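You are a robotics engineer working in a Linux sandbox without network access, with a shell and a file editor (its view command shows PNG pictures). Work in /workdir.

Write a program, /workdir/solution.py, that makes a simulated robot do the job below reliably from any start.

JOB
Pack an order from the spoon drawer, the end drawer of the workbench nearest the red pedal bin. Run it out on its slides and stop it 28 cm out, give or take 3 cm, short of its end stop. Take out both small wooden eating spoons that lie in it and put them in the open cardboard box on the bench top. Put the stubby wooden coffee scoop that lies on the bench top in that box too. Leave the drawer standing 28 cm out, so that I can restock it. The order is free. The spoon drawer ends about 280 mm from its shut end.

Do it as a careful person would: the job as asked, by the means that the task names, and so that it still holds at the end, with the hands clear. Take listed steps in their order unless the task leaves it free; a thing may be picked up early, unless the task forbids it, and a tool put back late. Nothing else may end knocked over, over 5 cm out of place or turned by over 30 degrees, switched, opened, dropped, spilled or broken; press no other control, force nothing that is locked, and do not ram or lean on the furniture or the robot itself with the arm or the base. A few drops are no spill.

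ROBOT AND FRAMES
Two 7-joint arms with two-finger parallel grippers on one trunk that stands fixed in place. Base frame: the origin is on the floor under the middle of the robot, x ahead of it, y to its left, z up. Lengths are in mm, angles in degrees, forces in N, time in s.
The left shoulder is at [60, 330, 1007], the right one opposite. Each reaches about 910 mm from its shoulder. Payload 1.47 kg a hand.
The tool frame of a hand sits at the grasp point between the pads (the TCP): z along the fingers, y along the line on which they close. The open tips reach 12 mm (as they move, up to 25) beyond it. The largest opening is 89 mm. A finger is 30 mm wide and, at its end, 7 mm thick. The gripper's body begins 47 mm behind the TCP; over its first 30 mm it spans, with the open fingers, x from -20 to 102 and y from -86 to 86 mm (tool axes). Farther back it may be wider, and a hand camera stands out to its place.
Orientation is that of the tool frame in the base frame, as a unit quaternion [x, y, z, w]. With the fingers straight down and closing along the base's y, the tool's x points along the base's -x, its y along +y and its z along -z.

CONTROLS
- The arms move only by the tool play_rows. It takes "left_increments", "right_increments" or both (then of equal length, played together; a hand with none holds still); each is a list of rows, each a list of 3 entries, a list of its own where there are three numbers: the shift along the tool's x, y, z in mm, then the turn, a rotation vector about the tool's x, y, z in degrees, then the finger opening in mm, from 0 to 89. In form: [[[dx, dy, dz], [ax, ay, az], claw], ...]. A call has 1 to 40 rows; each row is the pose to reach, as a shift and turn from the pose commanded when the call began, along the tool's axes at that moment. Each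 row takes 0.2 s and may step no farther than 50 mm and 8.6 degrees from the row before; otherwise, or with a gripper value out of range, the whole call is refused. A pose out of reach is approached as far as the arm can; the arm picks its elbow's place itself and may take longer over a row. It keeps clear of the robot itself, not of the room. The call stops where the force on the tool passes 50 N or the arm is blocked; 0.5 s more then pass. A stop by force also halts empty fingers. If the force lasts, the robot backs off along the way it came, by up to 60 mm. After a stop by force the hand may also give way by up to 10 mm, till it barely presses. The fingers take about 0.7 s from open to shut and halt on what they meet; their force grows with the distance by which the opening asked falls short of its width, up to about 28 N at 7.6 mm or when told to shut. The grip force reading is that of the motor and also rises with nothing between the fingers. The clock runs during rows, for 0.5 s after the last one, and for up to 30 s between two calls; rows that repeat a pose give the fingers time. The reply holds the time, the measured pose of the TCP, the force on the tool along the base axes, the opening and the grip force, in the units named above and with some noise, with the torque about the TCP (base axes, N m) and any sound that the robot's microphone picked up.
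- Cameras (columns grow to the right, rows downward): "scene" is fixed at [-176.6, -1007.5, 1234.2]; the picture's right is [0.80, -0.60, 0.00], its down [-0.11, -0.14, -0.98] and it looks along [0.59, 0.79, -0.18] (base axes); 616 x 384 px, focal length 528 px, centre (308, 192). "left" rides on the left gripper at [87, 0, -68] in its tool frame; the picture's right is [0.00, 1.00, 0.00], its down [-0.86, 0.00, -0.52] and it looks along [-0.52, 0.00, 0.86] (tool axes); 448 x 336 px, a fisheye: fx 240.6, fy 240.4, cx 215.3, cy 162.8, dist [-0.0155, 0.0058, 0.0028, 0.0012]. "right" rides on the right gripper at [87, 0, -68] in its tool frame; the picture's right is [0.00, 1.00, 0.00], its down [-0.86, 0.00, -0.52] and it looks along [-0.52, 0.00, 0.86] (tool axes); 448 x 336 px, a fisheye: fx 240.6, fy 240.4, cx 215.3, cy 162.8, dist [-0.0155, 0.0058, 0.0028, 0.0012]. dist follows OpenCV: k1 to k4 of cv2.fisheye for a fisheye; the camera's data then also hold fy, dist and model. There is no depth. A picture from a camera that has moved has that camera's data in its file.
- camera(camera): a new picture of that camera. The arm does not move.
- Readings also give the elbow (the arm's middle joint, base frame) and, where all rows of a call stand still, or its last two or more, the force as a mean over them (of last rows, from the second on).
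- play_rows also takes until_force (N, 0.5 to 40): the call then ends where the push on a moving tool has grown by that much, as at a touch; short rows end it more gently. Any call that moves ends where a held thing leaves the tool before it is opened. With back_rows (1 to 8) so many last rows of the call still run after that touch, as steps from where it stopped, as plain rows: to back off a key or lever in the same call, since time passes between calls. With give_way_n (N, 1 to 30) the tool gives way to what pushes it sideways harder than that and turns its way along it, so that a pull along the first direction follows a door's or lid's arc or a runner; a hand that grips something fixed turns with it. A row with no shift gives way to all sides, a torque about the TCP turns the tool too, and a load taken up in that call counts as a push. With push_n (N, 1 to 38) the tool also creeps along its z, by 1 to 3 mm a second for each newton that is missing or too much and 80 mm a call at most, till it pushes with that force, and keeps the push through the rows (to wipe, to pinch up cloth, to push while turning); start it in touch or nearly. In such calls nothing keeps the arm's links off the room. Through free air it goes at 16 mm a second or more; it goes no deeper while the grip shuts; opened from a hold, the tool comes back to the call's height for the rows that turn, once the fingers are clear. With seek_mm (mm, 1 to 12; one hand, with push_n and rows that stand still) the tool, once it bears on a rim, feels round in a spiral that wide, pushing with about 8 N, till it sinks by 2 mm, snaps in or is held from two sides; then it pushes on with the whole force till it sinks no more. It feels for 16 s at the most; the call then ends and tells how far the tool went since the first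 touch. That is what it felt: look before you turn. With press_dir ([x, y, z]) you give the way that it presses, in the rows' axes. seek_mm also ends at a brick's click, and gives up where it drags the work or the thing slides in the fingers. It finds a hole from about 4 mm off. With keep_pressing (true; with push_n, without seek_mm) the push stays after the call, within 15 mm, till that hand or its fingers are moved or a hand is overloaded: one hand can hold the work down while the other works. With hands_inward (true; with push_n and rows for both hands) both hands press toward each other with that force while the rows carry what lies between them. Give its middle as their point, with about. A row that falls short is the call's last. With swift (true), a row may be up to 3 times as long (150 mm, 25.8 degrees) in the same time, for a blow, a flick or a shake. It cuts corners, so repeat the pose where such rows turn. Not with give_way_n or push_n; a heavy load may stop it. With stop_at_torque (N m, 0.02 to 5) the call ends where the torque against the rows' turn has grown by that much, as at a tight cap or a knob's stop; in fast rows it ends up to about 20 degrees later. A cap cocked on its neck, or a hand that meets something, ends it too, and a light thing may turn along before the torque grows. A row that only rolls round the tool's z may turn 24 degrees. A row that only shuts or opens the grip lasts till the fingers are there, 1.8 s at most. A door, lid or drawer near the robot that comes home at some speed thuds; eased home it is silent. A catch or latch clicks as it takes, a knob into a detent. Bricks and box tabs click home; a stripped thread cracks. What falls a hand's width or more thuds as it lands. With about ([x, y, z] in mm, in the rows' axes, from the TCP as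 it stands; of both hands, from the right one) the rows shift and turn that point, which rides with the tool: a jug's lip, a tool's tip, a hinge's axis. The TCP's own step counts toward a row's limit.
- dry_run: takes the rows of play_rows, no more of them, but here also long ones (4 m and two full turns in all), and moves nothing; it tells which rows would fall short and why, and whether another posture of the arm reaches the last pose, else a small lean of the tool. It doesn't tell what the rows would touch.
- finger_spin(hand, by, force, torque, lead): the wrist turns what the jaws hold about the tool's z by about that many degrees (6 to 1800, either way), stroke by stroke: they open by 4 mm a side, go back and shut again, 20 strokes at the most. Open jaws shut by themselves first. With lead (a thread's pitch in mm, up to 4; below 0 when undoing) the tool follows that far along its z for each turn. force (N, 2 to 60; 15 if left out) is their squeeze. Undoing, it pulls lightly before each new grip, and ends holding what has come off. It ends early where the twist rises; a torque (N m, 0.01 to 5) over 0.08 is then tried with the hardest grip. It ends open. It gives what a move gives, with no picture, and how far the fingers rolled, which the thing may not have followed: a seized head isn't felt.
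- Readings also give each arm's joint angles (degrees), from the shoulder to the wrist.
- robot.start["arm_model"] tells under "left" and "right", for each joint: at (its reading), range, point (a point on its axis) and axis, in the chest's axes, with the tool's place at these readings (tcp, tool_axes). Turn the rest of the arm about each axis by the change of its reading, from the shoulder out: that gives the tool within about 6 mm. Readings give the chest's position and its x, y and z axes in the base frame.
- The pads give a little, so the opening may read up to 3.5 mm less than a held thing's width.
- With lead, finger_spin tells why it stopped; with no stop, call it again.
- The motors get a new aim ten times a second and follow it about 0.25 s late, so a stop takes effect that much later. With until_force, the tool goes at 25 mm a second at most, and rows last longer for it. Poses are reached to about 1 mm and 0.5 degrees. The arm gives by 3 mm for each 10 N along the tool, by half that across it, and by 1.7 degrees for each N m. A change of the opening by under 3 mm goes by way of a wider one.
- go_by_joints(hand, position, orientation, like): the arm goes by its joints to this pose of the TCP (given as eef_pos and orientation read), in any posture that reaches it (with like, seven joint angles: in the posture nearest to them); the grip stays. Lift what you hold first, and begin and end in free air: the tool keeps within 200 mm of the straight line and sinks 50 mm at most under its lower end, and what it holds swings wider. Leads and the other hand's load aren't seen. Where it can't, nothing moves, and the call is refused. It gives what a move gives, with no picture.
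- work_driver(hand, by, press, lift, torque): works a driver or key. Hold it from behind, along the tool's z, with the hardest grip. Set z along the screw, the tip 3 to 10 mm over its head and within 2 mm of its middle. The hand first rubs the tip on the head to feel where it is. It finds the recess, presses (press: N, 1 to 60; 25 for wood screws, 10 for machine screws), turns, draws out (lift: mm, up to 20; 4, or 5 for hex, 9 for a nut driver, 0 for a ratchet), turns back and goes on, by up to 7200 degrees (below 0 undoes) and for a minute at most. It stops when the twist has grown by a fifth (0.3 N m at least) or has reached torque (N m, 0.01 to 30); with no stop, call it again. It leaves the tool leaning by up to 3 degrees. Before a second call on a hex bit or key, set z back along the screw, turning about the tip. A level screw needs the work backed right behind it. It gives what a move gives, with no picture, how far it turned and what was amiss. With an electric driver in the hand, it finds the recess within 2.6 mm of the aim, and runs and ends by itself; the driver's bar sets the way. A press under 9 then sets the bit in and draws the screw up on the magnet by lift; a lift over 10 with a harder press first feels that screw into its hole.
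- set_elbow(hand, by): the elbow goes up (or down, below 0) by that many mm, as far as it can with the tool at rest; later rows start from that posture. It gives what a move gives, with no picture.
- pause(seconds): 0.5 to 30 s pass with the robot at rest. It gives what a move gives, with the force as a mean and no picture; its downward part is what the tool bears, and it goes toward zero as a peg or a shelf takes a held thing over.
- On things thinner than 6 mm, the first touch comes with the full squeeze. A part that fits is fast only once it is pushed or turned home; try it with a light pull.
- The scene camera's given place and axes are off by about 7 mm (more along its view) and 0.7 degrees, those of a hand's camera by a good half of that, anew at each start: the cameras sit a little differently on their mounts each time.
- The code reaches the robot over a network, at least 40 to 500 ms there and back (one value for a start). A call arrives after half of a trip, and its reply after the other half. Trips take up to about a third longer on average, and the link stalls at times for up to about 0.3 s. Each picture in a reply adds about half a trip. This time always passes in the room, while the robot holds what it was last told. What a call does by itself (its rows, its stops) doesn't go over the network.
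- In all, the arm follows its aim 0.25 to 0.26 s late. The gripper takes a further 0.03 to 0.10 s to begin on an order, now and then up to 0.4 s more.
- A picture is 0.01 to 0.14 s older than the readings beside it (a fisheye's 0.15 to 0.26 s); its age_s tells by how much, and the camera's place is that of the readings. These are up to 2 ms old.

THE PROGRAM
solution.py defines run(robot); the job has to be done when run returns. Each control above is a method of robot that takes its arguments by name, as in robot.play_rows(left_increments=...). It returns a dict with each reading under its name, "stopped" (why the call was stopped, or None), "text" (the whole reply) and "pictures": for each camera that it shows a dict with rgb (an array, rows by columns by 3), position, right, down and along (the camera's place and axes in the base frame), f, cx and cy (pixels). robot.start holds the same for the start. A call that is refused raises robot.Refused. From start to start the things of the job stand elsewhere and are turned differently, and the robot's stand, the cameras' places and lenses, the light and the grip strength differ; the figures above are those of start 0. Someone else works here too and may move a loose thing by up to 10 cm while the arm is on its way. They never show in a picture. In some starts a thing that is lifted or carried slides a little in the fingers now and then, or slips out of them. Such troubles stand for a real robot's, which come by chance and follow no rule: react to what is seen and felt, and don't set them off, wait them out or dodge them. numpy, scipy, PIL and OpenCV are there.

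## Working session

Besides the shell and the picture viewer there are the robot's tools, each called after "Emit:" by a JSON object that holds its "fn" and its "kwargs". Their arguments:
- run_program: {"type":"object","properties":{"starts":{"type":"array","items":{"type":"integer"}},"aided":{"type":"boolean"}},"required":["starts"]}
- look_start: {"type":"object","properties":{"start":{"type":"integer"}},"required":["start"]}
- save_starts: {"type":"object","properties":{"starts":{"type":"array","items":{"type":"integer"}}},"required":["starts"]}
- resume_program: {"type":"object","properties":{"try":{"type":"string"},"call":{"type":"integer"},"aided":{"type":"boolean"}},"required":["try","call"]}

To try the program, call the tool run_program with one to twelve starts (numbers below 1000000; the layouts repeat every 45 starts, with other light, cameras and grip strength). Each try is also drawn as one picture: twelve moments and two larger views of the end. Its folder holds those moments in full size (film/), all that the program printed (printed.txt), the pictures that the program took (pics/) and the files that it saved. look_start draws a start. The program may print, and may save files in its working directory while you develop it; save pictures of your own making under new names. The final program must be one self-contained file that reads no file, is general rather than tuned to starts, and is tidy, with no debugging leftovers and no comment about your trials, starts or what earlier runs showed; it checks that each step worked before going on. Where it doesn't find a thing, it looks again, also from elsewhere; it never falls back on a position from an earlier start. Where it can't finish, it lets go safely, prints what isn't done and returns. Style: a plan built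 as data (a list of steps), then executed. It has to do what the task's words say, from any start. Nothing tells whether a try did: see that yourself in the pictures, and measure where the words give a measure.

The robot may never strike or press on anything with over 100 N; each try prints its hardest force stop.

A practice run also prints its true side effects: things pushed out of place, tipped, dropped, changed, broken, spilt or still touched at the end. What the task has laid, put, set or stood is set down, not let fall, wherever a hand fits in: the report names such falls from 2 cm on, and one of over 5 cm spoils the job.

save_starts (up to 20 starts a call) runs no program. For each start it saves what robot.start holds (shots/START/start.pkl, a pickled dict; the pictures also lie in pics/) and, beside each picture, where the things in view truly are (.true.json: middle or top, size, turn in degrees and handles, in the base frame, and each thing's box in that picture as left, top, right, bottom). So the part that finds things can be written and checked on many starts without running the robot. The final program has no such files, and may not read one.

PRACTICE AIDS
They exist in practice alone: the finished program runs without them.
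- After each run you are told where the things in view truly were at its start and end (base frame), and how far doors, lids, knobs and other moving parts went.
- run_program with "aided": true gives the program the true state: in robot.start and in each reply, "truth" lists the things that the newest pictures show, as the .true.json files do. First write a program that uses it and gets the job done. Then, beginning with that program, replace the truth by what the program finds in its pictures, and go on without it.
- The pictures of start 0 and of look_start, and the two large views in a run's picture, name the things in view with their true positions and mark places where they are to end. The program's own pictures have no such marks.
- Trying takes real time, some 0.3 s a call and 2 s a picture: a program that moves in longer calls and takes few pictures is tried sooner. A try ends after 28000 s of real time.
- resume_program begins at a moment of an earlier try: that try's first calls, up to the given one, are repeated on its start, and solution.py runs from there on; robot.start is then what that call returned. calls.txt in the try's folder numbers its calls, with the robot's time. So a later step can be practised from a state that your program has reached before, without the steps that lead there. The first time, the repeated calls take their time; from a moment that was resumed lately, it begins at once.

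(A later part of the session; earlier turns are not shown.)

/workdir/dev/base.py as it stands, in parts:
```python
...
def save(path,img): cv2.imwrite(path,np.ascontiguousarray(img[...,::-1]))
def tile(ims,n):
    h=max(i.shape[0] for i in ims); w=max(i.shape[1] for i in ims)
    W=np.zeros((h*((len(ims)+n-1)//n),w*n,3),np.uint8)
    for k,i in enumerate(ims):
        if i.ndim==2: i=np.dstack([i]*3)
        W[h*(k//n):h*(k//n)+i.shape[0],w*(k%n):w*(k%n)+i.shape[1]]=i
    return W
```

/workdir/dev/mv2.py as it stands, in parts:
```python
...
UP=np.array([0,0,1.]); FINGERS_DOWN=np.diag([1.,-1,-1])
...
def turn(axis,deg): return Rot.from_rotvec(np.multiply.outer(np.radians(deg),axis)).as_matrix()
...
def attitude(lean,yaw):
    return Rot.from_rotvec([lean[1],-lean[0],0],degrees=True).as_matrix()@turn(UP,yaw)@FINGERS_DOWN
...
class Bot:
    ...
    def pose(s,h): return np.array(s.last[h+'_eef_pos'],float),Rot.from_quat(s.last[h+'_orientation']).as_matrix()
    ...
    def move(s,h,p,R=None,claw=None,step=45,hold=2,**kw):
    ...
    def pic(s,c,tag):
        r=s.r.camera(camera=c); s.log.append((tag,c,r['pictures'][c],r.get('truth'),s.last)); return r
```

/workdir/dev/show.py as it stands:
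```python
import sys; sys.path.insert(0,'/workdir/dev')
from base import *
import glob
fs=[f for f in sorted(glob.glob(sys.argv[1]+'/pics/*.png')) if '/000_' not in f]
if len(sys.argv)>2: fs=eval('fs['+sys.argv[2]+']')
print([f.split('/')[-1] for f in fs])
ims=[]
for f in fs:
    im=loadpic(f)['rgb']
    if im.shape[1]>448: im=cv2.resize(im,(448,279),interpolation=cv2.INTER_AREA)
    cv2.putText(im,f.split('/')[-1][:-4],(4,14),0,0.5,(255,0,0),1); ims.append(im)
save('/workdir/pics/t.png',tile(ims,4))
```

```bash
cd /workdir && cat > dev/data.py <<'E'
import sys; sys.path.insert(0,'/workdir/dev')
import glob,pickle,re,numpy as np
def logs():
    out={}
    for f in sorted(glob.glob('/workdir/runs/0[01][0-9]_start*/log.pkl')):
        n=int(re.search(r'runs/(\d+)_',f).group(1))
        if n<=12: out[int(re.search(r'start(\d+)',f).group(1))]=f
    return dict(sorted(out.items()))
def load(f):
    L=pickle.load(open(f,'rb')); return L
def truth(e,name): return [t for t in (e[3] or []) if name in t['name']]
def shot_truth(i):
    import json; th={}
    for c in ['scene','left','right']:
        for t in json.load(open(f'/workdir/shots/{i}/pics/000_{c}.true.json'))['things']: th[t['name']]=t
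    return th
E
cat > dev/cam.py <<'E'
import cv2, numpy as np
from scipy.optimize import least_squares
from scipy.spatial.transform import Rotation as Rot
BENCH_Z=880.
class View:
    def __init__(self, picture, mount_error=np.zeros(6)):
        self.picture = picture
        self.rgb = picture["rgb"]
        axes = np.column_stack([picture[k] for k in ("right", "down", "along")])
        self.position = np.asarray(picture["position"], float) + axes @ mount_error[:3]
        self.axes = axes @ Rot.from_rotvec(mount_error[3:], degrees=True).as_matrix()
        self.focal = np.array([picture["f"], picture["fy"]])
        self.centre = np.array([picture["cx"], picture["cy"]])
        self.lens = np.r_[np.asarray(picture["dist"])[::-1], 1.0]
    def project(self, points):
        local = (points - self.position) @ self.axes
        radius = np.hypot(local[..., 0], local[..., 1]) + 1e-9
        angle = np.arctan2(radius, local[..., 2])
        scale = angle * np.polyval(self.lens, angle ** 2) / radius
        return self.centre + self.focal * local[..., :2] * scale[..., None]
    def on_plane(self, pixels, z):
        flat = (pixels - self.centre) / self.focal
        bent = np.linalg.norm(flat, axis=-1, keepdims=True) + 1e-9
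        angle = bent
        for _ in range(4):
            angle = bent / np.polyval(self.lens, angle ** 2)
        rays = np.concatenate([flat / bent * np.sin(angle), np.cos(angle)], -1) @ self.axes.T
        return self.position + rays * (z - self.position[2]) / rays[..., 2:]
    def sample(self, image, points):
        uv = self.project(points).astype(np.float32)
        return cv2.remap(image, uv[..., 0], uv[..., 1], cv2.INTER_LINEAR)
def plane(x0,x1,y0,y1,z,res):
    X,Y=np.meshgrid(np.arange(x0,x1,res),np.arange(y0,y1,res),indexing='ij')
    return np.dstack([X,Y,np.full_like(X,z,dtype=float)])
def clear_mask():
    m=np.zeros((336,448),np.uint8)
    cv2.fillPoly(m,[np.array([[40,3],[408,3],[444,60],[444,200],[350,200],[335,180],[100,180],[85,200],[3,200],[3,60]])],1)
    return m
def calibrate(pictures, area, verbose=False):
    err=np.zeros(6); res=1.5
    grid=plane(*area,BENCH_Z,res); mask=clear_mask()
    for it in range(2):
        views=[View(p,err) for p in pictures]; maps=[]; valid=[]
        for v in views:
            g=np.log(v.sample(v.rgb,grid)[...,2].astype(np.float32)+10)
            g=cv2.GaussianBlur(g,(0,0),1)-cv2.GaussianBlur(g,(0,0),6)
            maps.append(np.uint8(np.clip(128+128*np.tanh(g*12),0,255)))
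            valid.append(cv2.erode(v.sample(mask,grid),np.ones((21,21))))
        pairs=[]
        for a in range(len(views)):
            for b in range(a):
                p=cv2.goodFeaturesToTrack(maps[a],300,0.02,8,mask=valid[a]&valid[b],blockSize=7)
                if p is None: continue
                q,ok,_=cv2.calcOpticalFlowPyrLK(maps[a],maps[b],p,None,winSize=(21,21),maxLevel=2)
                keep=[]
                p,q=p[:,0],q[:,0]
                for i in range(len(p)):
                    if ok[i] and np.linalg.norm(p[i]-q[i])<16:
                        A=cv2.getRectSubPix(maps[a],(21,21),tuple(map(float,p[i]))); B=cv2.getRectSubPix(maps[b],(21,21),tuple(map(float,q[i])))
                        if cv2.matchTemplate(A,B,cv2.TM_CCOEFF_NORMED)[0,0]>0.75: keep.append(i)
                w=lambda p: grid[0,0]+res*np.c_[p[keep][:,::-1],np.zeros(len(keep))]
                pairs.append((a,b,views[a].project(w(p)),views[b].project(w(q))))
        def resid(e):
            vs=[View(p,e) for p in pictures]
            return np.concatenate([(vs[a].on_plane(p,BENCH_Z)-vs[b].on_plane(q,BENCH_Z))[:,:2].ravel() for a,b,p,q in pairs]+[e/[4,4,4,.4,.4,.4]])
        err=least_squares(resid,err,loss='cauchy',f_scale=2. if it==0 else 0.5).x
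    r=resid(err)[:-6]
    if verbose: print(np.round(err,2),[len(p[2]) for p in pairs],'med',np.round(np.median(np.abs(r)),2),'before',np.round(np.median(np.abs(resid(np.zeros(6)))),2))
    return err
E
cat > dev/t_cal.py <<'E'
from data import *; from cam import *
import time
C={}
for i,f in logs().items():
    L=load(f); hd=shot_truth(i)['spoon drawer']['handles'][0]; edge=hd[0]+10
    for h in('left','right'):
        pics=[e[2] for e in L if e[0]=='cal' and e[1]==h]
        y=hd[1]+130 if h=='left' else -200
        t=time.time()
        if i<12: print(i,h,end=' ')
        C[i,h]=calibrate(pics,(edge+5,edge+350,y-300,min(y+300,hd[1]+300)),i<12)
pickle.dump(C,open('/workdir/dev/cal.pkl','wb')); print(time.time()-t, np.std(list(C.values()),0),np.mean(list(C.values()),0),np.abs(list(C.values())).max(0))
E
python3 dev/t_cal.py
```

```text
0 left [-2.6300e+00 -4.2270e+01  2.1407e+02  8.0000e-02  1.9600e+00 -2.6200e+00] [38, 43, 28] med 0.48 before 3.84
0 right [ 0.83 -3.05 -0.17  0.09  0.09  0.03] [0, 1, 0] med 0.02 before 0.0
1 left [ -5.8  -45.76 222.23  -0.65   4.56  -7.24] [40, 50, 46] med 0.57 before 1.6
1 right [0. 0. 0. 0. 0. 0.] [] med nan before 0.0
2 left [ 3.84 -1.08 -0.16  0.16 -0.23  0.83] [164, 114, 156] med 0.23 before 3.91
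2 right [ -1.97 -63.96 318.42  -0.    -3.92  -0.  ] [3, 9, 0] med 0.09 before 8.03
3 left [ -3.39   5.19 -22.74  -0.2    0.38  -0.76] [156, 110, 161] med 0.31 before 2.78
3 right [-6.6000e-01 -4.2860e+01  2.1046e+02  0.0000e+00 -1.0000e-02  1.8000e+00] [12, 18, 13] med 0.57 before 8.4
4 left [-1.97 -6.73 40.09  0.13 -0.06 -0.65] [69, 57, 73] med 0.27 before 2.94
4 right [ 4.04 -2.25 11.2   0.2  -0.27 -0.04] [136, 143, 187] med 0.1 before 2.76
5 left [-1.96 -9.03 43.12 -0.13  0.2  -0.59] [101, 82, 95] med 0.23 before 1.55
5 right [  1.53 -63.47 320.81  -0.    -0.    -0.  ] [1, 2] med 0.11 before 2.86
6 left [ 1.24 -2.45 -0.66  0.18  0.33  0.09] [140, 108, 128] med 0.18 before 5.62
6 right [0. 0. 0. 0. 0. 0.] [] med nan before 0.0
7 left [-1.51 -3.33  5.62  0.05 -0.04 -0.04] [92, 87, 96] med 0.12 before 3.72
7 right [0. 0. 0. 0. 0. 0.] [] med nan before 0.0
8 left [ 2.6000e-01 -5.7790e+01  2.9778e+02  1.4000e-01 -1.8400e+00 -2.0000e-02] [9, 16, 14] med 0.61 before 3.76
8 right [-0.5  -5.93 18.23  0.1  -0.18  0.57] [113, 113, 123] med 0.14 before 3.37
9 left [ 7.7000e-01 -5.1660e+01  2.6105e+02  0.0000e+00  1.0000e-02  0.0000e+00] [0, 1] med 0.02 before 0.0
9 right [ 2.21  2.02  0.53 -0.08 -0.04 -0.07] [76, 55, 83] med 0.14 before 3.45
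10 left [ 4.95  0.05  1.64 -0.26  0.33 -0.35] [74, 55, 77] med 0.33 before 6.09
10 right [ -1.71   6.89 -19.26   0.33   0.38   0.16] [135, 141, 188] med 0.16 before 1.42
11 left [-1.400e+00 -8.000e+00  5.241e+01 -1.000e-02  1.200e-01  1.600e-01] [65, 63, 54] med 0.17 before 2.83
11 right [ 5.700e-01 -6.296e+01  3.162e+02 -3.000e-02 -2.420e+00 -1.000e-02] [11, 29, 13] med 0.64 before 12.65
0.27251124382019043 [  1.91653042  26.1463339  131.73986828   0.20073861   0.88445999
   1.20607073] [ 2.40091905e-01 -1.88036447e+01  9.51225405e+01  4.53972858e-03
 -4.13431403e-03 -6.83328920e-02] [  6.44872782  71.25710257 355.00330016   0.96929768   4.55504427
   7.23983764]
numpy/_core/fromnumeric.py:3860: RuntimeWarning: Mean of empty slice.
  return _methods._mean(a, axis=axis, dtype=dtype,
numpy/_core/_methods.py:144: RuntimeWarning: invalid value encountered in scalar divide
  ret = ret.dtype.type(ret / rcount)
```

```bash
cd /workdir && cat > dev/t.py <<'E'
from data import *; from cam import *; from base import save,tile
ims=[]
for i,h in((0,'right'),(6,'right'),(9,'left'),(8,'left')):
    L=load(logs()[i]); hd=shot_truth(i)['spoon drawer']['handles'][0]; edge=hd[0]+10
    y=hd[1]+130 if h=='left' else -200
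    g=plane(edge-20,edge+400,y-300,y+300,880,1.3)
    for e in L:
        if e[0]=='cal' and e[1]==h: v=View(e[2]); ims.append(v.sample(v.rgb,g)[::-1,::-1])
save('/workdir/pics/t.png',tile(ims,3))
E
python3 dev/t.py
```

```text
(no output)
```

View /workdir/pics/t.png

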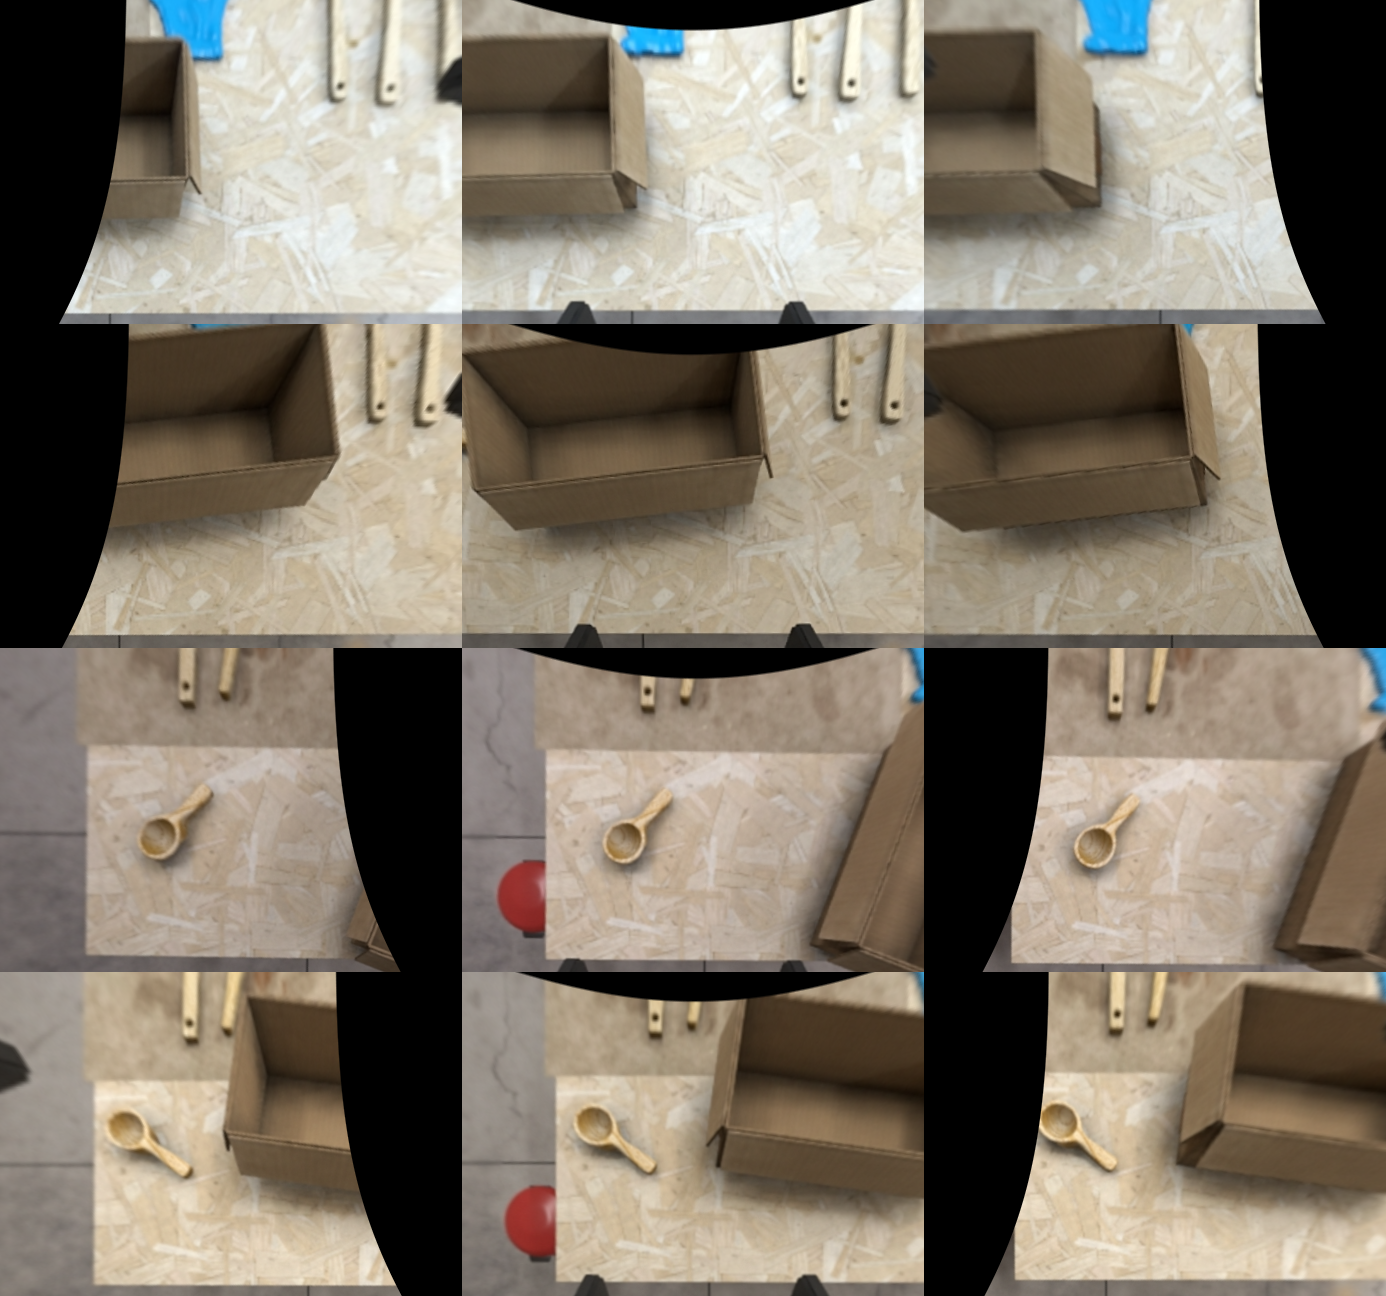

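```bash
cd /workdir && python3 - <<'E'
s=open('dev/cam.py').read()
s=s[:s.index('def calibrate')]+'''
def peak_offset(score, r, c):
    def one(a, b, d): return 0.5 * (a - d) / min(a - 2 * b + d, -1e-6)
    return np.array([r + one(*score[r - 1:r + 2, c]), c + one(*score[r, c - 1:c + 2])])
def calibrate(pictures, area, verbose=False):
    err=np.zeros(6); res=1.5; half=12
    grid=plane(*area,BENCH_Z,res); mask=clear_mask()
    for reach,scale in ((12,2.),(4,.5)):
        views=[View(p,err) for p in pictures]; maps=[]; valid=[]
        for v in views:
            g=np.log(v.sample(v.rgb,grid)[...,2].astype(np.float32)+10)
            g=cv2.GaussianBlur(g,(0,0),1)-cv2.GaussianBlur(g,(0,0),5)
            maps.append(np.tanh(g*12))
            valid.append(cv2.erode(v.sample(mask,grid),np.ones((2*half+1,)*2)))
        pairs=[]; m=half+reach
        for a in range(len(views)):
            for b in range(a):
                P=[];Q=[]
                for r in range(m,grid.shape[0]-m,12):
                    for c in range(m,grid.shape[1]-m,12):
                        if not(valid[a][r,c] and valid[b][r,c]): continue
                        s=cv2.matchTemplate(maps[b][r-m:r+m+1,c-m:c+m+1],maps[a][r-half:r+half+1,c-half:c+half+1],cv2.TM_CCOEFF_NORMED)
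                        i,j=np.unravel_index(s.argmax(),s.shape)
                        if s[i,j]>.7 and 0<min(i,j) and max(i,j)<2*reach:
                            P.append(grid[r,c]); Q.append(grid[r,c]+res*np.r_[peak_offset(s,i,j)-reach,0])
                if P: pairs.append((a,b,views[a].project(np.array(P)),views[b].project(np.array(Q))))
        def raw(e):
            vs=[View(p,e) for p in pictures]
            return np.concatenate([vs[b].project(vs[a].on_plane(p,BENCH_Z))-q for a,b,p,q in pairs])
        def resid(e):
            r=raw(e)/scale
            return np.r_[(r/np.sqrt(1+(r**2).sum(1,keepdims=True))).ravel()*.5,e/[2.5,2.5,2.5,.25,.25,.25]]
        err=least_squares(resid,err).x
    r=np.linalg.norm(raw(err),axis=1)
    if verbose: print(np.round(err,2),[len(p[2]) for p in pairs],'inl',(r<.5).sum(),'med',np.round(np.median(r),2),'before',np.round(np.median(np.linalg.norm(raw(np.zeros(6)),axis=1)),2))
    return err
'''
open('dev/cam.py','w').write(s)
s=open('dev/t_cal.py').read().replace("e[0]=='cal' and","e[0] in('cal','survey','box') and").replace('i<12','i<9').replace("import time","import time; np.set_printoptions(suppress=True,precision=2)")
open('dev/t_cal.py','w').write(s)
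E
python3 dev/t_cal.py
```

```text
0 left [ 0.72  4.74 -3.96  0.29  0.41 -0.13] [144, 217, 114, 130, 78, 124, 131, 96, 110, 62] inl 858 med 0.23 before 1.78
0 right [ 3.57  1.88 -0.64 -0.06 -0.11  0.12] [144, 120, 145, 110, 147, 91] inl 647 med 0.15 before 2.71
1 left [-3.09  0.78 -2.82 -0.1   0.33 -0.02] [221, 328, 178, 199, 136, 186, 172, 96, 170, 81] inl 1545 med 0.2 before 1.03
1 right [ 0.61 -1.22  8.25 -0.01  0.46 -0.42] [54, 6, 71, 63, 361, 63] inl 371 med 0.32 before 1.52
2 left [ 2.96 -1.55  2.2   0.16  0.    0.43] [195, 343, 176, 204, 136, 183] inl 1109 med 0.17 before 2.54
2 right [ 3.25 -1.44 -2.5   0.11  0.29  0.08] [128, 65, 88, 78, 273, 141] inl 486 med 0.2 before 4.02
3 left [-2.19  0.68 -0.52 -0.2   0.06 -0.02] [163, 243, 136, 179, 115, 171, 213, 169, 177, 138] inl 1356 med 0.23 before 1.34
3 right [ 0.78 -2.16 -2.58  0.25  0.21  1.  ] [103, 86, 142, 166, 276, 135] inl 713 med 0.17 before 3.47
4 left [-1.68 -0.38 -4.72 -0.28 -0.2  -0.42] [141, 197, 121, 157, 97, 144, 201, 177, 160, 115] inl 1081 med 0.25 before 2.34
4 right [ 4.44 -0.5   0.33  0.13 -0.34  0.11] [162, 151, 199, 174, 249, 189] inl 1016 med 0.11 before 1.97
5 left [-1.07  0.13 -5.46 -0.18 -0.1  -0.03] [179, 279, 180, 182, 142, 184] inl 1013 med 0.18 before 1.3
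5 right [-2.51  0.81 -4.7   0.07 -0.07 -0.15] [51, 37, 32, 26, 182, 21] inl 68 med 0.95 before 2.3
6 left [ 1.74 -2.28 -6.17  0.03  0.26  0.05] [158, 262, 157, 159, 125, 168, 64, 59, 61, 51] inl 1028 med 0.16 before 2.84
6 right [-0.01  2.3   0.54 -0.09  0.02  0.06] [101, 68, 77, 24, 135, 11] inl 262 med 0.23 before 2.22
7 left [-1.9  -2.57 -0.89 -0.03  0.05 -0.17] [182, 268, 164, 177, 134, 162, 115, 112, 118, 101] inl 1323 med 0.12 before 1.7
7 right [ 4.56 -1.24  6.65  0.2  -0.42  0.66] [63, 31, 72, 77, 303, 65] inl 344 med 0.38 before 2.05
8 left [-3.53 -0.28 -1.22 -0.26 -0.11 -0.01] [147, 200, 103, 128, 74, 115, 141, 81, 107, 55] inl 754 med 0.22 before 2.35
8 right [-1.49 -3.22  1.95  0.06  0.09  0.01] [129, 113, 139, 109, 153, 100] inl 631 med 0.17 before 2.61
0.7725498676300049 [2.62 2.33 4.09 0.23 0.22 0.25] [ 0.66  0.11 -0.84 -0.1   0.1  -0.02] [ 6.5   6.42 10.31  0.71  0.64  1.  ]
```

```bash
cd /workdir && cat > dev/t.py <<'E'
from data import *; from cam import *; from base import save,tile
C=pickle.load(open('/workdir/dev/cal.pkl','rb'))
acc={}
def add(k,v,c,yaw,z,ex,ey,res):
    g=plane(-ex,ex,-ey,ey,0,res); R=Rot.from_euler('z',yaw,degrees=True).as_matrix()
    P=g@R.T+[c[0],c[1],z]; im=v.sample(v.rgb,P).astype(float); m=v.sample(clear_mask(),P)>0
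    if m.mean()<.8: return
    im=im/im[m].mean()*130
    a=acc.setdefault(k,[0,0,(ex,ey,res)]); a[0]=a[0]+im*m[...,None]; a[1]=a[1]+m
for i,f in logs().items():
    for e in load(f):
        v=View(e[2],C[i,e[1]])
        if e[0]=='scoop':
            for t in truth(e,'coffee'): add('scoop',v,t['centre'],t['yaw'],895,80,50,.25)
        if e[0]=='drawer':
            for t in truth(e,'eating'): add('spoon',v,t['centre'],t['yaw'],706,110,40,.25)
        if e[0]=='box' and e[1]=='left':
            for t in truth(e,'box'): add('box',v,t['centre'],t['yaw'],970,170,100,.4)
ims=[]
for k,(s,n,(ex,ey,res)) in acc.items():
    im=np.uint8(np.clip(s/np.maximum(n,1)[...,None],0,255)).transpose(1,0,2).copy(); print(k,n.max())
    for x in range(-ex,ex,10):
        for y in range(-ey,ey,10): cv2.circle(im,(int((x+ex)/res),int((y+ey)/res)),1,(255,0,0) if x%50==0 or y==0 else (0,0,255),-1)
    ims.append(im)
    if k=='box':
        g=(s/np.maximum(n,1)[...,None]).mean(2)
        print('across',[(round(-ey+j*res,1),int(g[200:650,j].mean())) for j in range(60,130,2)])
        print('along',[(round(-ex+j*res,1),int(g[j,150:350].mean())) for j in range(60,130,2)])
save('/workdir/pics/t.png',tile(ims,2))
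E
python3 dev/t.py
```

```text
scoop 45
box 19
across [(-76.0, 125), (-75.2, 125), (-74.4, 124), (-73.6, 124), (-72.8, 124), (-72.0, 124), (-71.2, 124), (-70.4, 124), (-69.6, 124), (-68.8, 124), (-68.0, 124), (-67.2, 123), (-66.4, 121), (-65.6, 119), (-64.8, 118), (-64.0, 120), (-63.2, 119), (-62.4, 113), (-61.6, 106), (-60.8, 106), (-60.0, 109), (-59.2, 109), (-58.4, 105), (-57.6, 100), (-56.8, 97), (-56.0, 96), (-55.2, 97), (-54.4, 97), (-53.6, 98), (-52.8, 98), (-52.0, 99), (-51.2, 99), (-50.4, 100), (-49.6, 100), (-48.8, 101)]
along [(-146.0, 202), (-145.2, 199), (-144.4, 197), (-143.6, 193), (-142.8, 189), (-142.0, 182), (-141.2, 171), (-140.4, 158), (-139.6, 147), (-138.8, 138), (-138.0, 128), (-137.2, 118), (-136.4, 116), (-135.6, 118), (-134.8, 117), (-134.0, 111), (-133.2, 106), (-132.4, 105), (-131.6, 104), (-130.8, 104), (-130.0, 103), (-129.2, 102), (-128.4, 101), (-127.6, 99), (-126.8, 97), (-126.0, 94), (-125.2, 91), (-124.4, 87), (-123.6, 84), (-122.8, 82), (-122.0, 79), (-121.2, 77), (-120.4, 75), (-119.6, 73), (-118.8, 71)]
spoon 154
```

View /workdir/pics/t.png

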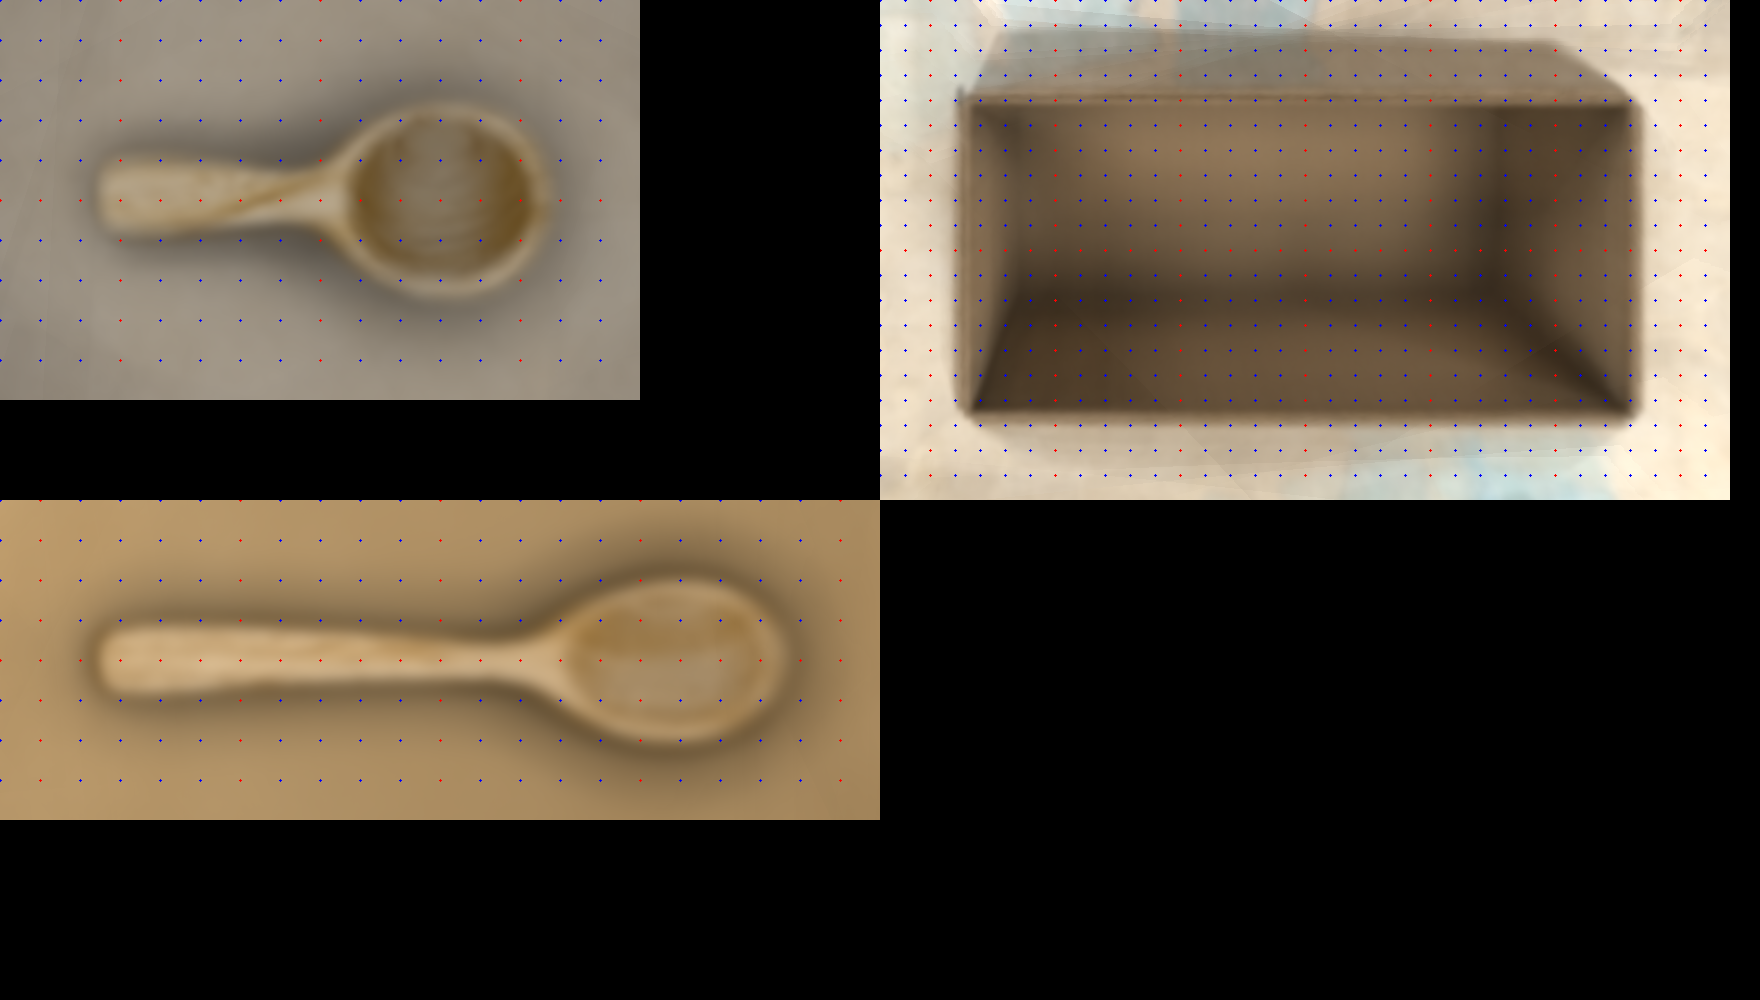

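```bash
cd /workdir && cat > dev/t.py <<'E'
from data import *; from cam import *; from base import save,tile
C=pickle.load(open('/workdir/dev/cal.pkl','rb'))
acc={}
def add(k,v,P,ax):
    im=v.sample(v.rgb,P).astype(float); m=v.sample(clear_mask(),P)>0
    if m.mean()<.1: return
    im=im/im[m].mean()*120
    a=acc.setdefault(k,[0,0,ax]); a[0]=a[0]+im*m[...,None]; a[1]=a[1]+m
res=.8
for i,f in logs().items():
    hd=np.array(shot_truth(i)['spoon drawer']['handles'][0]); L=load(f)
    if i in(9,15): continue
    D=[e for e in L if e[0]=='drawer']
    now=truth(D[0],'spoon drawer')[0]['now']; o=np.array([hd[0]-now,hd[1],0])
    for k,e,z in(('floor',D[1],698),('top',D[0],812),('top795',D[0],795)):
        add(k,View(e[2],C[i,'left']),plane(-30,470,-220,220,z,res)+o,(-30,-220))
    e=[e for e in L if e[0]=='cal'][1]
    add('bench',View(e[2],C[i,'left']),plane(-30,470,-80,360,880,res)+[hd[0],hd[1],0],(-30,-80))
    for k,e in zip(('h0','h1'),[e for e in L if e[0]=='handle']):
        g=plane(600,920,-220,220,0,res); P=np.dstack([np.full(g.shape[:2],hd[0]+40),g[...,1]+hd[1],g[...,0]])
        add(k,View(e[2],C[i,'left']),P,(600,-220))
ims=[]
for k,(s,n,(a0,b0)) in acc.items():
    im=np.uint8(np.clip(s/np.maximum(n,1)[...,None],0,255))[::-1].copy(); H=im.shape[0]
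    for x in range(a0//20*20+20,int(a0+H*res),20):
        cv2.putText(im,str(x),(0,H-int((x-a0)/res)+3),0,.35,(255,255,255))
        for y in range(b0,b0+440,20): cv2.circle(im,(int((y-b0)/res),H-1-int((x-a0)/res)),1,(255,0,0) if x%100==0 or y%100==0 else (0,0,255),-1)
    ims.append(im)
save('/workdir/pics/t.png',tile(ims,3))
E
python3 dev/t.py
```

```text
(no output)
```

View /workdir/pics/t.png

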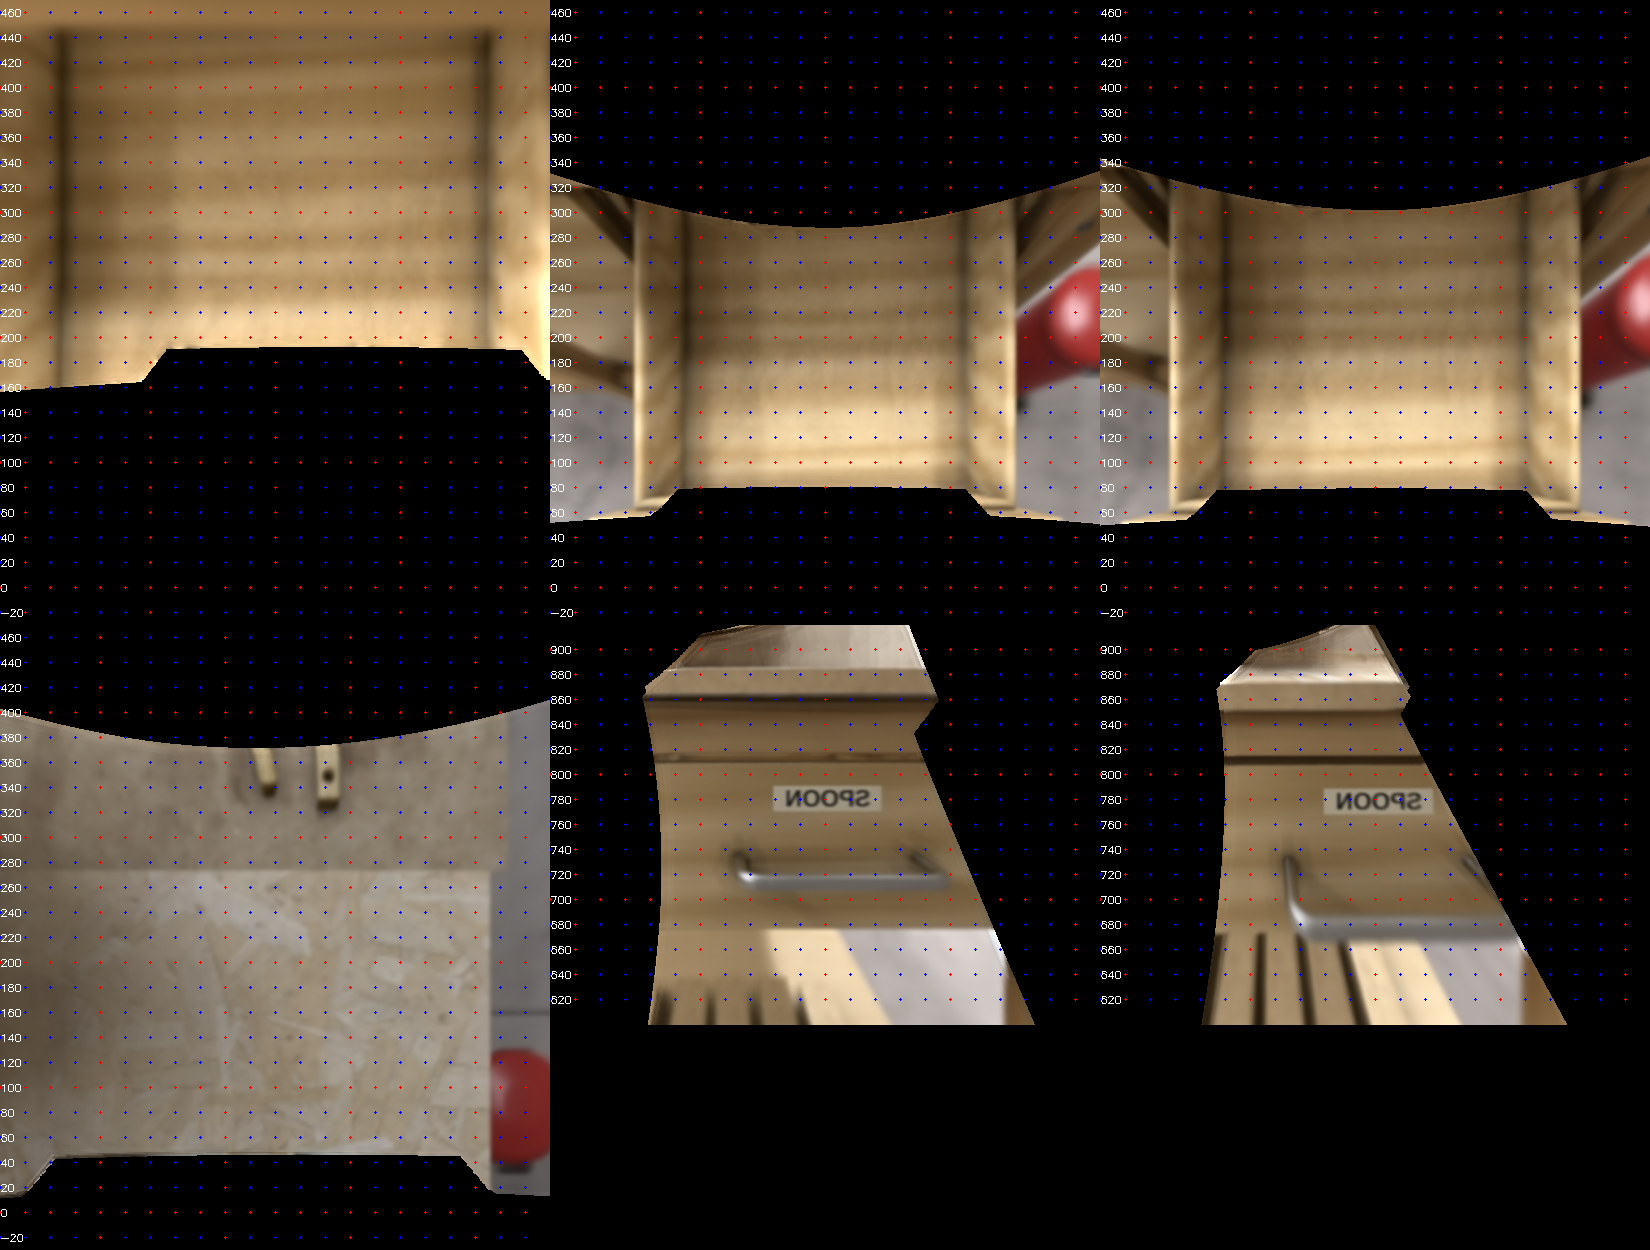

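```bash
cd /workdir && cat > dev/hand.py <<'E'
import numpy as np
def along(corners, spacing=7.0):
    corners = np.asarray(corners, float)
    parts = [np.linspace(a, b, int(np.linalg.norm(b - a) / spacing) + 2)[:-1] for a, b in zip(corners, corners[1:])]
    return np.vstack(parts + [corners[-1:]])
def tip_reach(opening):
    return np.sqrt(55.0 ** 2 - (opening / 2 - 9) ** 2) - 29.9
def hand_points(opening):
    pad, tip = opening / 2, tip_reach(opening)
    swing = np.arcsin((pad - 9) / 55) + np.radians(29)
    ky, kz = 35 + 54 * np.sin(swing), -89 + 54 * np.cos(swing)
    lines = []
    for sy in (1, -1):
        for sx in (1, -1):
            flip = np.array([sx, sy, 1])
            lines += [flip * along([[0, pad + 7, tip], [12, pad + 7, tip], [15, pad + 7, tip - 3], [15, pad + 7, tip - 43]]),
                      flip * along([[7, pad + 13, tip - 11], [8, pad + 14, tip - 38], [12, pad + 18, tip - 45], [7, ky, kz], [7, 45, -88]])]
        for low, high in (([-22, 30, -47], [-37, 10, -150]), ([-14, 49, -50], [-20, 41, -150]), ([22, 50, -50], [20, 41, -150]), ([31, 36, -47], [37, 10, -150]), ([4, 52, -52], [0, 48, -135])):
            lines.append([1, sy, 1] * along([low, high], 10))
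        lines.append([1, sy, 1] * along([[-33, 17, -82], [-58, 17, -82], [-58, 17, -118], [-38, 17, -118]], 10))
        lines.append([1, sy, 1] * along([[38, 8, -122], [72, 15, -76], [92, 15, -63], [106, 15, -85], [86, 15, -99], [38, 8, -130]], 10))
    lines.append(along([[-22, 30, -47], [-22, -30, -47]], 15)); lines.append(along([[31, 36, -47], [31, -36, -47]], 15))
    for a in np.radians(np.arange(0, 360, 30)):
        lines.append(along([[38 * np.cos(a), 38 * np.sin(a), -150], [38 * np.cos(a), 38 * np.sin(a), -250]], 14))
    lines.append(along([[0, 53, -156], [0, 53, -174]]))
    return np.vstack(lines)
E
cat > dev/t.py <<'E'
from hand import *; from mv2 import *
H=hand_points(0); print(len(H))
def sd(P,lo,hi):
    q=np.maximum(np.array(lo)-P,P-np.array(hi)); return np.linalg.norm(np.maximum(q,0),axis=-1)+np.minimum(q.max(-1),0)
res=[]
for th in range(20,66,3):
  for yaw in range(-180,180,15):
    R=attitude([th,0],yaw); P=H@R.T; k=H[:,2]>20; low=P[k][P[k,2].argmin()]; P=P-[(R@[0,0,tip_reach(0)])[0],0,low[2]]+[0,0,6]
    if P[H[:,2]<0,2].min()<6: continue
    best=None
    for d in range(0,140,2):
        Q=P+[d,0,0]
        c=min(sd(Q,[0,-500,163],[500,500,182]).min(),sd(Q,[26,-500,120],[500,500,182]).min(),sd(Q,[-254,-500,0],[-236,500,113]).min())
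        if c>4: best=d
    if best: res.append((best,th,yaw))
print(sorted(res)[::-1][:25])
E
python3 dev/t.py; tail -n 3 runs/011_start35/calls.txt runs/012_start39/calls.txt
```

```text
430
[(100, 59, 120), (100, 59, -120), (86, 56, 120), (86, 56, -120), (82, 53, 90), (82, 53, -90), (80, 53, 120), (80, 53, 105), (80, 53, -105), (80, 53, -120), (74, 53, 135), (74, 53, 75), (74, 53, -75), (74, 53, -135), (72, 59, 60), (72, 59, -60), (70, 50, 105), (70, 50, 90), (70, 50, -90), (70, 50, -105), (68, 65, 45), (68, 65, -45), (68, 50, 135), (68, 50, 120), (68, 50, -120)]
==> runs/011_start35/calls.txt <==
42 100.5 s camera
43 102.8 s play_rows
44 103.0 s camera

==> runs/012_start39/calls.txt <==
38 93.1 s camera
39 95.3 s play_rows
40 95.6 s camera
```

```bash
cd /workdir && cat > dev/e5.py <<'E'
def tipto(R,p,w=0):
    H=hand_points(w); P=H@R.T; low=P[H[:,2]>15,2].min(); c=R@[0,0,tip_reach(w)]
    return np.array(p,float)-[c[0],c[1],low]
def sp(r): print([(t['name'][-6:],t['centre'],t.get('yaw'),t.get('tilt'),t.get('now')) for t in r['truth'] if 'spoon' in t['name']])
def run(robot):
    b=Bot(robot); h='left'
    R=attitude([51,0],-90)
    b.move(h,tipto(R,[600,74,760]),R,claw=0)
    b.move(h,tipto(R,[680,74,722]),R,step=15,until_force=5)
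    b.move(h,tipto(R,[750,74,713]),R,step=10,until_force=5); sp(b.pic(h,'a'))
    b.move(h,tipto(R,[750,74,698]),R,step=2,until_force=1.5); print(b.pose(h)[0]-tipto(R,[0,0,0])); sp(b.pic(h,'a'))
    b.move(h,b.pose(h)[0]+[0,0,.7])
    b.move(h,b.pose(h)[0]+[-30,0,0],step=5,until_force=6); sp(b.pic(h,'a'))
    b.move(h,b.pose(h)[0]+[-70,0,0],step=5,until_force=6); sp(b.pic(h,'a'))
    b.move(h,b.pose(h)[0]+[-30,0,60])
    # second spoon by its handle's end
    u=np.array([np.cos(np.radians(8)),np.sin(np.radians(8)),0]); g=np.array([738,-144,698.])-72*u
    R=turn(UP,8)@attitude([30,0],0)@turn(UP,0)
    R=turn(u,-12)@R
    print(R[:,2])
    b.move(h,tipto(R,g+[-70,20,90],30),R,claw=30); sp(b.pic(h,'a'))
    b.move(h,tipto(R,g+[0,0,10],30),R,step=10,until_force=5); sp(b.pic(h,'a'))
E
cat dev/mv2.py dev/hand.py dev/e5.py > solution.py
```

```text
(no output)
```

Emit:
{"fn": "resume_program", "kwargs": {"try": "011_start35", "call": 44, "aided": true}}

```text
start 35: the program ran to its end; ended at 142 s after 16 calls; force stops 0; side effects: spoon drawer is still touched; picture: runs/013_start35/film.png
truly, at the start (base frame, mm): spoon drawer middle [866.0, -2.0, 723.0], slid to 0.0 (shut 0.0, open 330.0); order box middle [832.0, -53.0, 925.0], turned 0.0 degrees; finished coffee scoop middle [759.0, 128.0, 890.0], turned 44.0 degrees
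truly, at the end (base frame, mm): spoon drawer middle [586.0, -2.0, 723.0], slid to 279.4 (shut 0.0, open 330.0); finished eating spoon middle [759.0, 17.0, 704.0], turned 92.0 degrees; order box middle [832.0, -53.0, 925.0], turned 0.0 degrees; finished eating spoon middle [738.0, -144.0, 704.0], turned 8.0 degrees; finished coffee scoop middle [759.0, 128.0, 890.0], turned 44.0 degrees; scoop drawer middle [866.0, -402.0, 723.0], slid to 0.0 (shut 0.0, open 330.0)
truly, parts that move: spoon drawer slides from 0 (shut) to 330 (open) mm: 0 at the start, 0 to 279.5 on the way, 279.4 at the end; scoop drawer slides from 0 (shut) to 330 (open) mm: 0 at the start, 0 to 0 on the way, 0 at the end
 6.   31.   26.  123. -124.   37.   48.] None
move left [661.  74. 743.] 11 err [0.4] F [0.1, -0.3, 0.0] w 0.0 q [   6.   45.   23.  105. -127.   34.   43.] None
move left [731.  74. 734.] 13 err [6.1] F [-0.2, -0.1, 0.1] w 0.0 q [   6.   55.   21.   89. -122.   30.   33.] stopped in row 12 (left hand): the force on the tool changed by as much as was asked; the commanded pose now lies on the row's line, as far along as the tool got
[('drawer', [586.0, -2.0, 723.0], None, None, 279.5), (' spoon', [758.0, 18.0, 704.0], 93.0, 0, None), (' spoon', [738.0, -144.0, 704.0], 8.0, 0, None)]
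move left [731.  74. 719.] 12 err [10.8] F [0.5, -0.2, -0.7] w 0.0 q [   6.   56.   21.   89. -122.   30.   33.] stopped in row 5 (left hand): the force on the tool changed by as much as was asked; the commanded pose now lies on the row's line, as far along as the tool got
[745.4302186  73.5       707.7305895]
[('drawer', [586.0, -2.0, 723.0], None, None, 279.5), (' spoon', [758.0, 18.0, 704.0], 92.0, 4, None), (' spoon', [738.0, -144.0, 704.0], 8.0, 0, None)]
move left [726.  74. 729.] 3 err [0.3] F [-0.1, 0.5, -0.3] w 0.0 q [   6.   55.   21.   89. -122.   30.   33.] None
move left [696.  74. 729.] 12 err [0.4] F [0.1, -0.2, 0.3] w 0.0 q [   6.   51.   21.   96. -125.   32.   38.] None
[('drawer', [586.0, -2.0, 723.0], None, None, 279.5), (' spoon', [759.0, 17.0, 704.0], 92.0, 0, None), (' spoon', [738.0, -144.0, 704.0], 8.0, 0, None)]
move left [626.  74. 729.] 24 err [1.] F [0.2, -0.5, -0.1] w 0.0 q [   7.   43.   23.  111. -129.   38.   48.] None
[('drawer', [586.0, -2.0, 723.0], None, None, 279.5), (' spoon', [759.0, 17.0, 704.0], 92.0, 0, None), (' spoon', [738.0, -144.0, 704.0], 8.0, 0, None)]
move left [597.  75. 789.] 5 err [0.7] F [0.5, 0.0, 0.9] w 0.0 q [   6.   31.   25.  120. -122.   35.   45.] None
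[ 0.5201931  -0.10871796 -0.84710067]
move left [ 584. -131.  819.] 23 err [1.9] F [0.2, 0.1, -0.5] w 30.0 q [ 13.  48.  41.  91. -77.  42. 105.] None
[('drawer', [586.0, -2.0, 723.0], None, None, 279.5), (' spoon', [759.0, 17.0, 704.0], 92.0, 0, None), (' spoon', [738.0, -144.0, 704.0], 8.0, 0, None)]
move left [ 654. -151.  739.] 19 err [51.3] F [0.1, 1.0, 0.1] w 29.8 q [ 17.  58.  37.  80. -78.  41. 102.] stopped in row 10 (left hand): the force on the tool changed by as much as was asked; the commanded pose now lies on the row's line, as far along as the tool got
[('drawer', [586.0, -2.0, 723.0], None, None, 279.4), (' spoon', [738.0, -144.0, 704.0], 8.0, 0, None)]
```

```bash
cd /workdir && python3 dev/show.py runs/013_start35 -6: ; ls runs/013_start35/film | tail -3
```

```text
['064_left.png', '066_left.png', '070_left.png', '072_left.png', '076_left.png', '079_left.png']
09_124s.png
10_132s.png
11_142s.png
```

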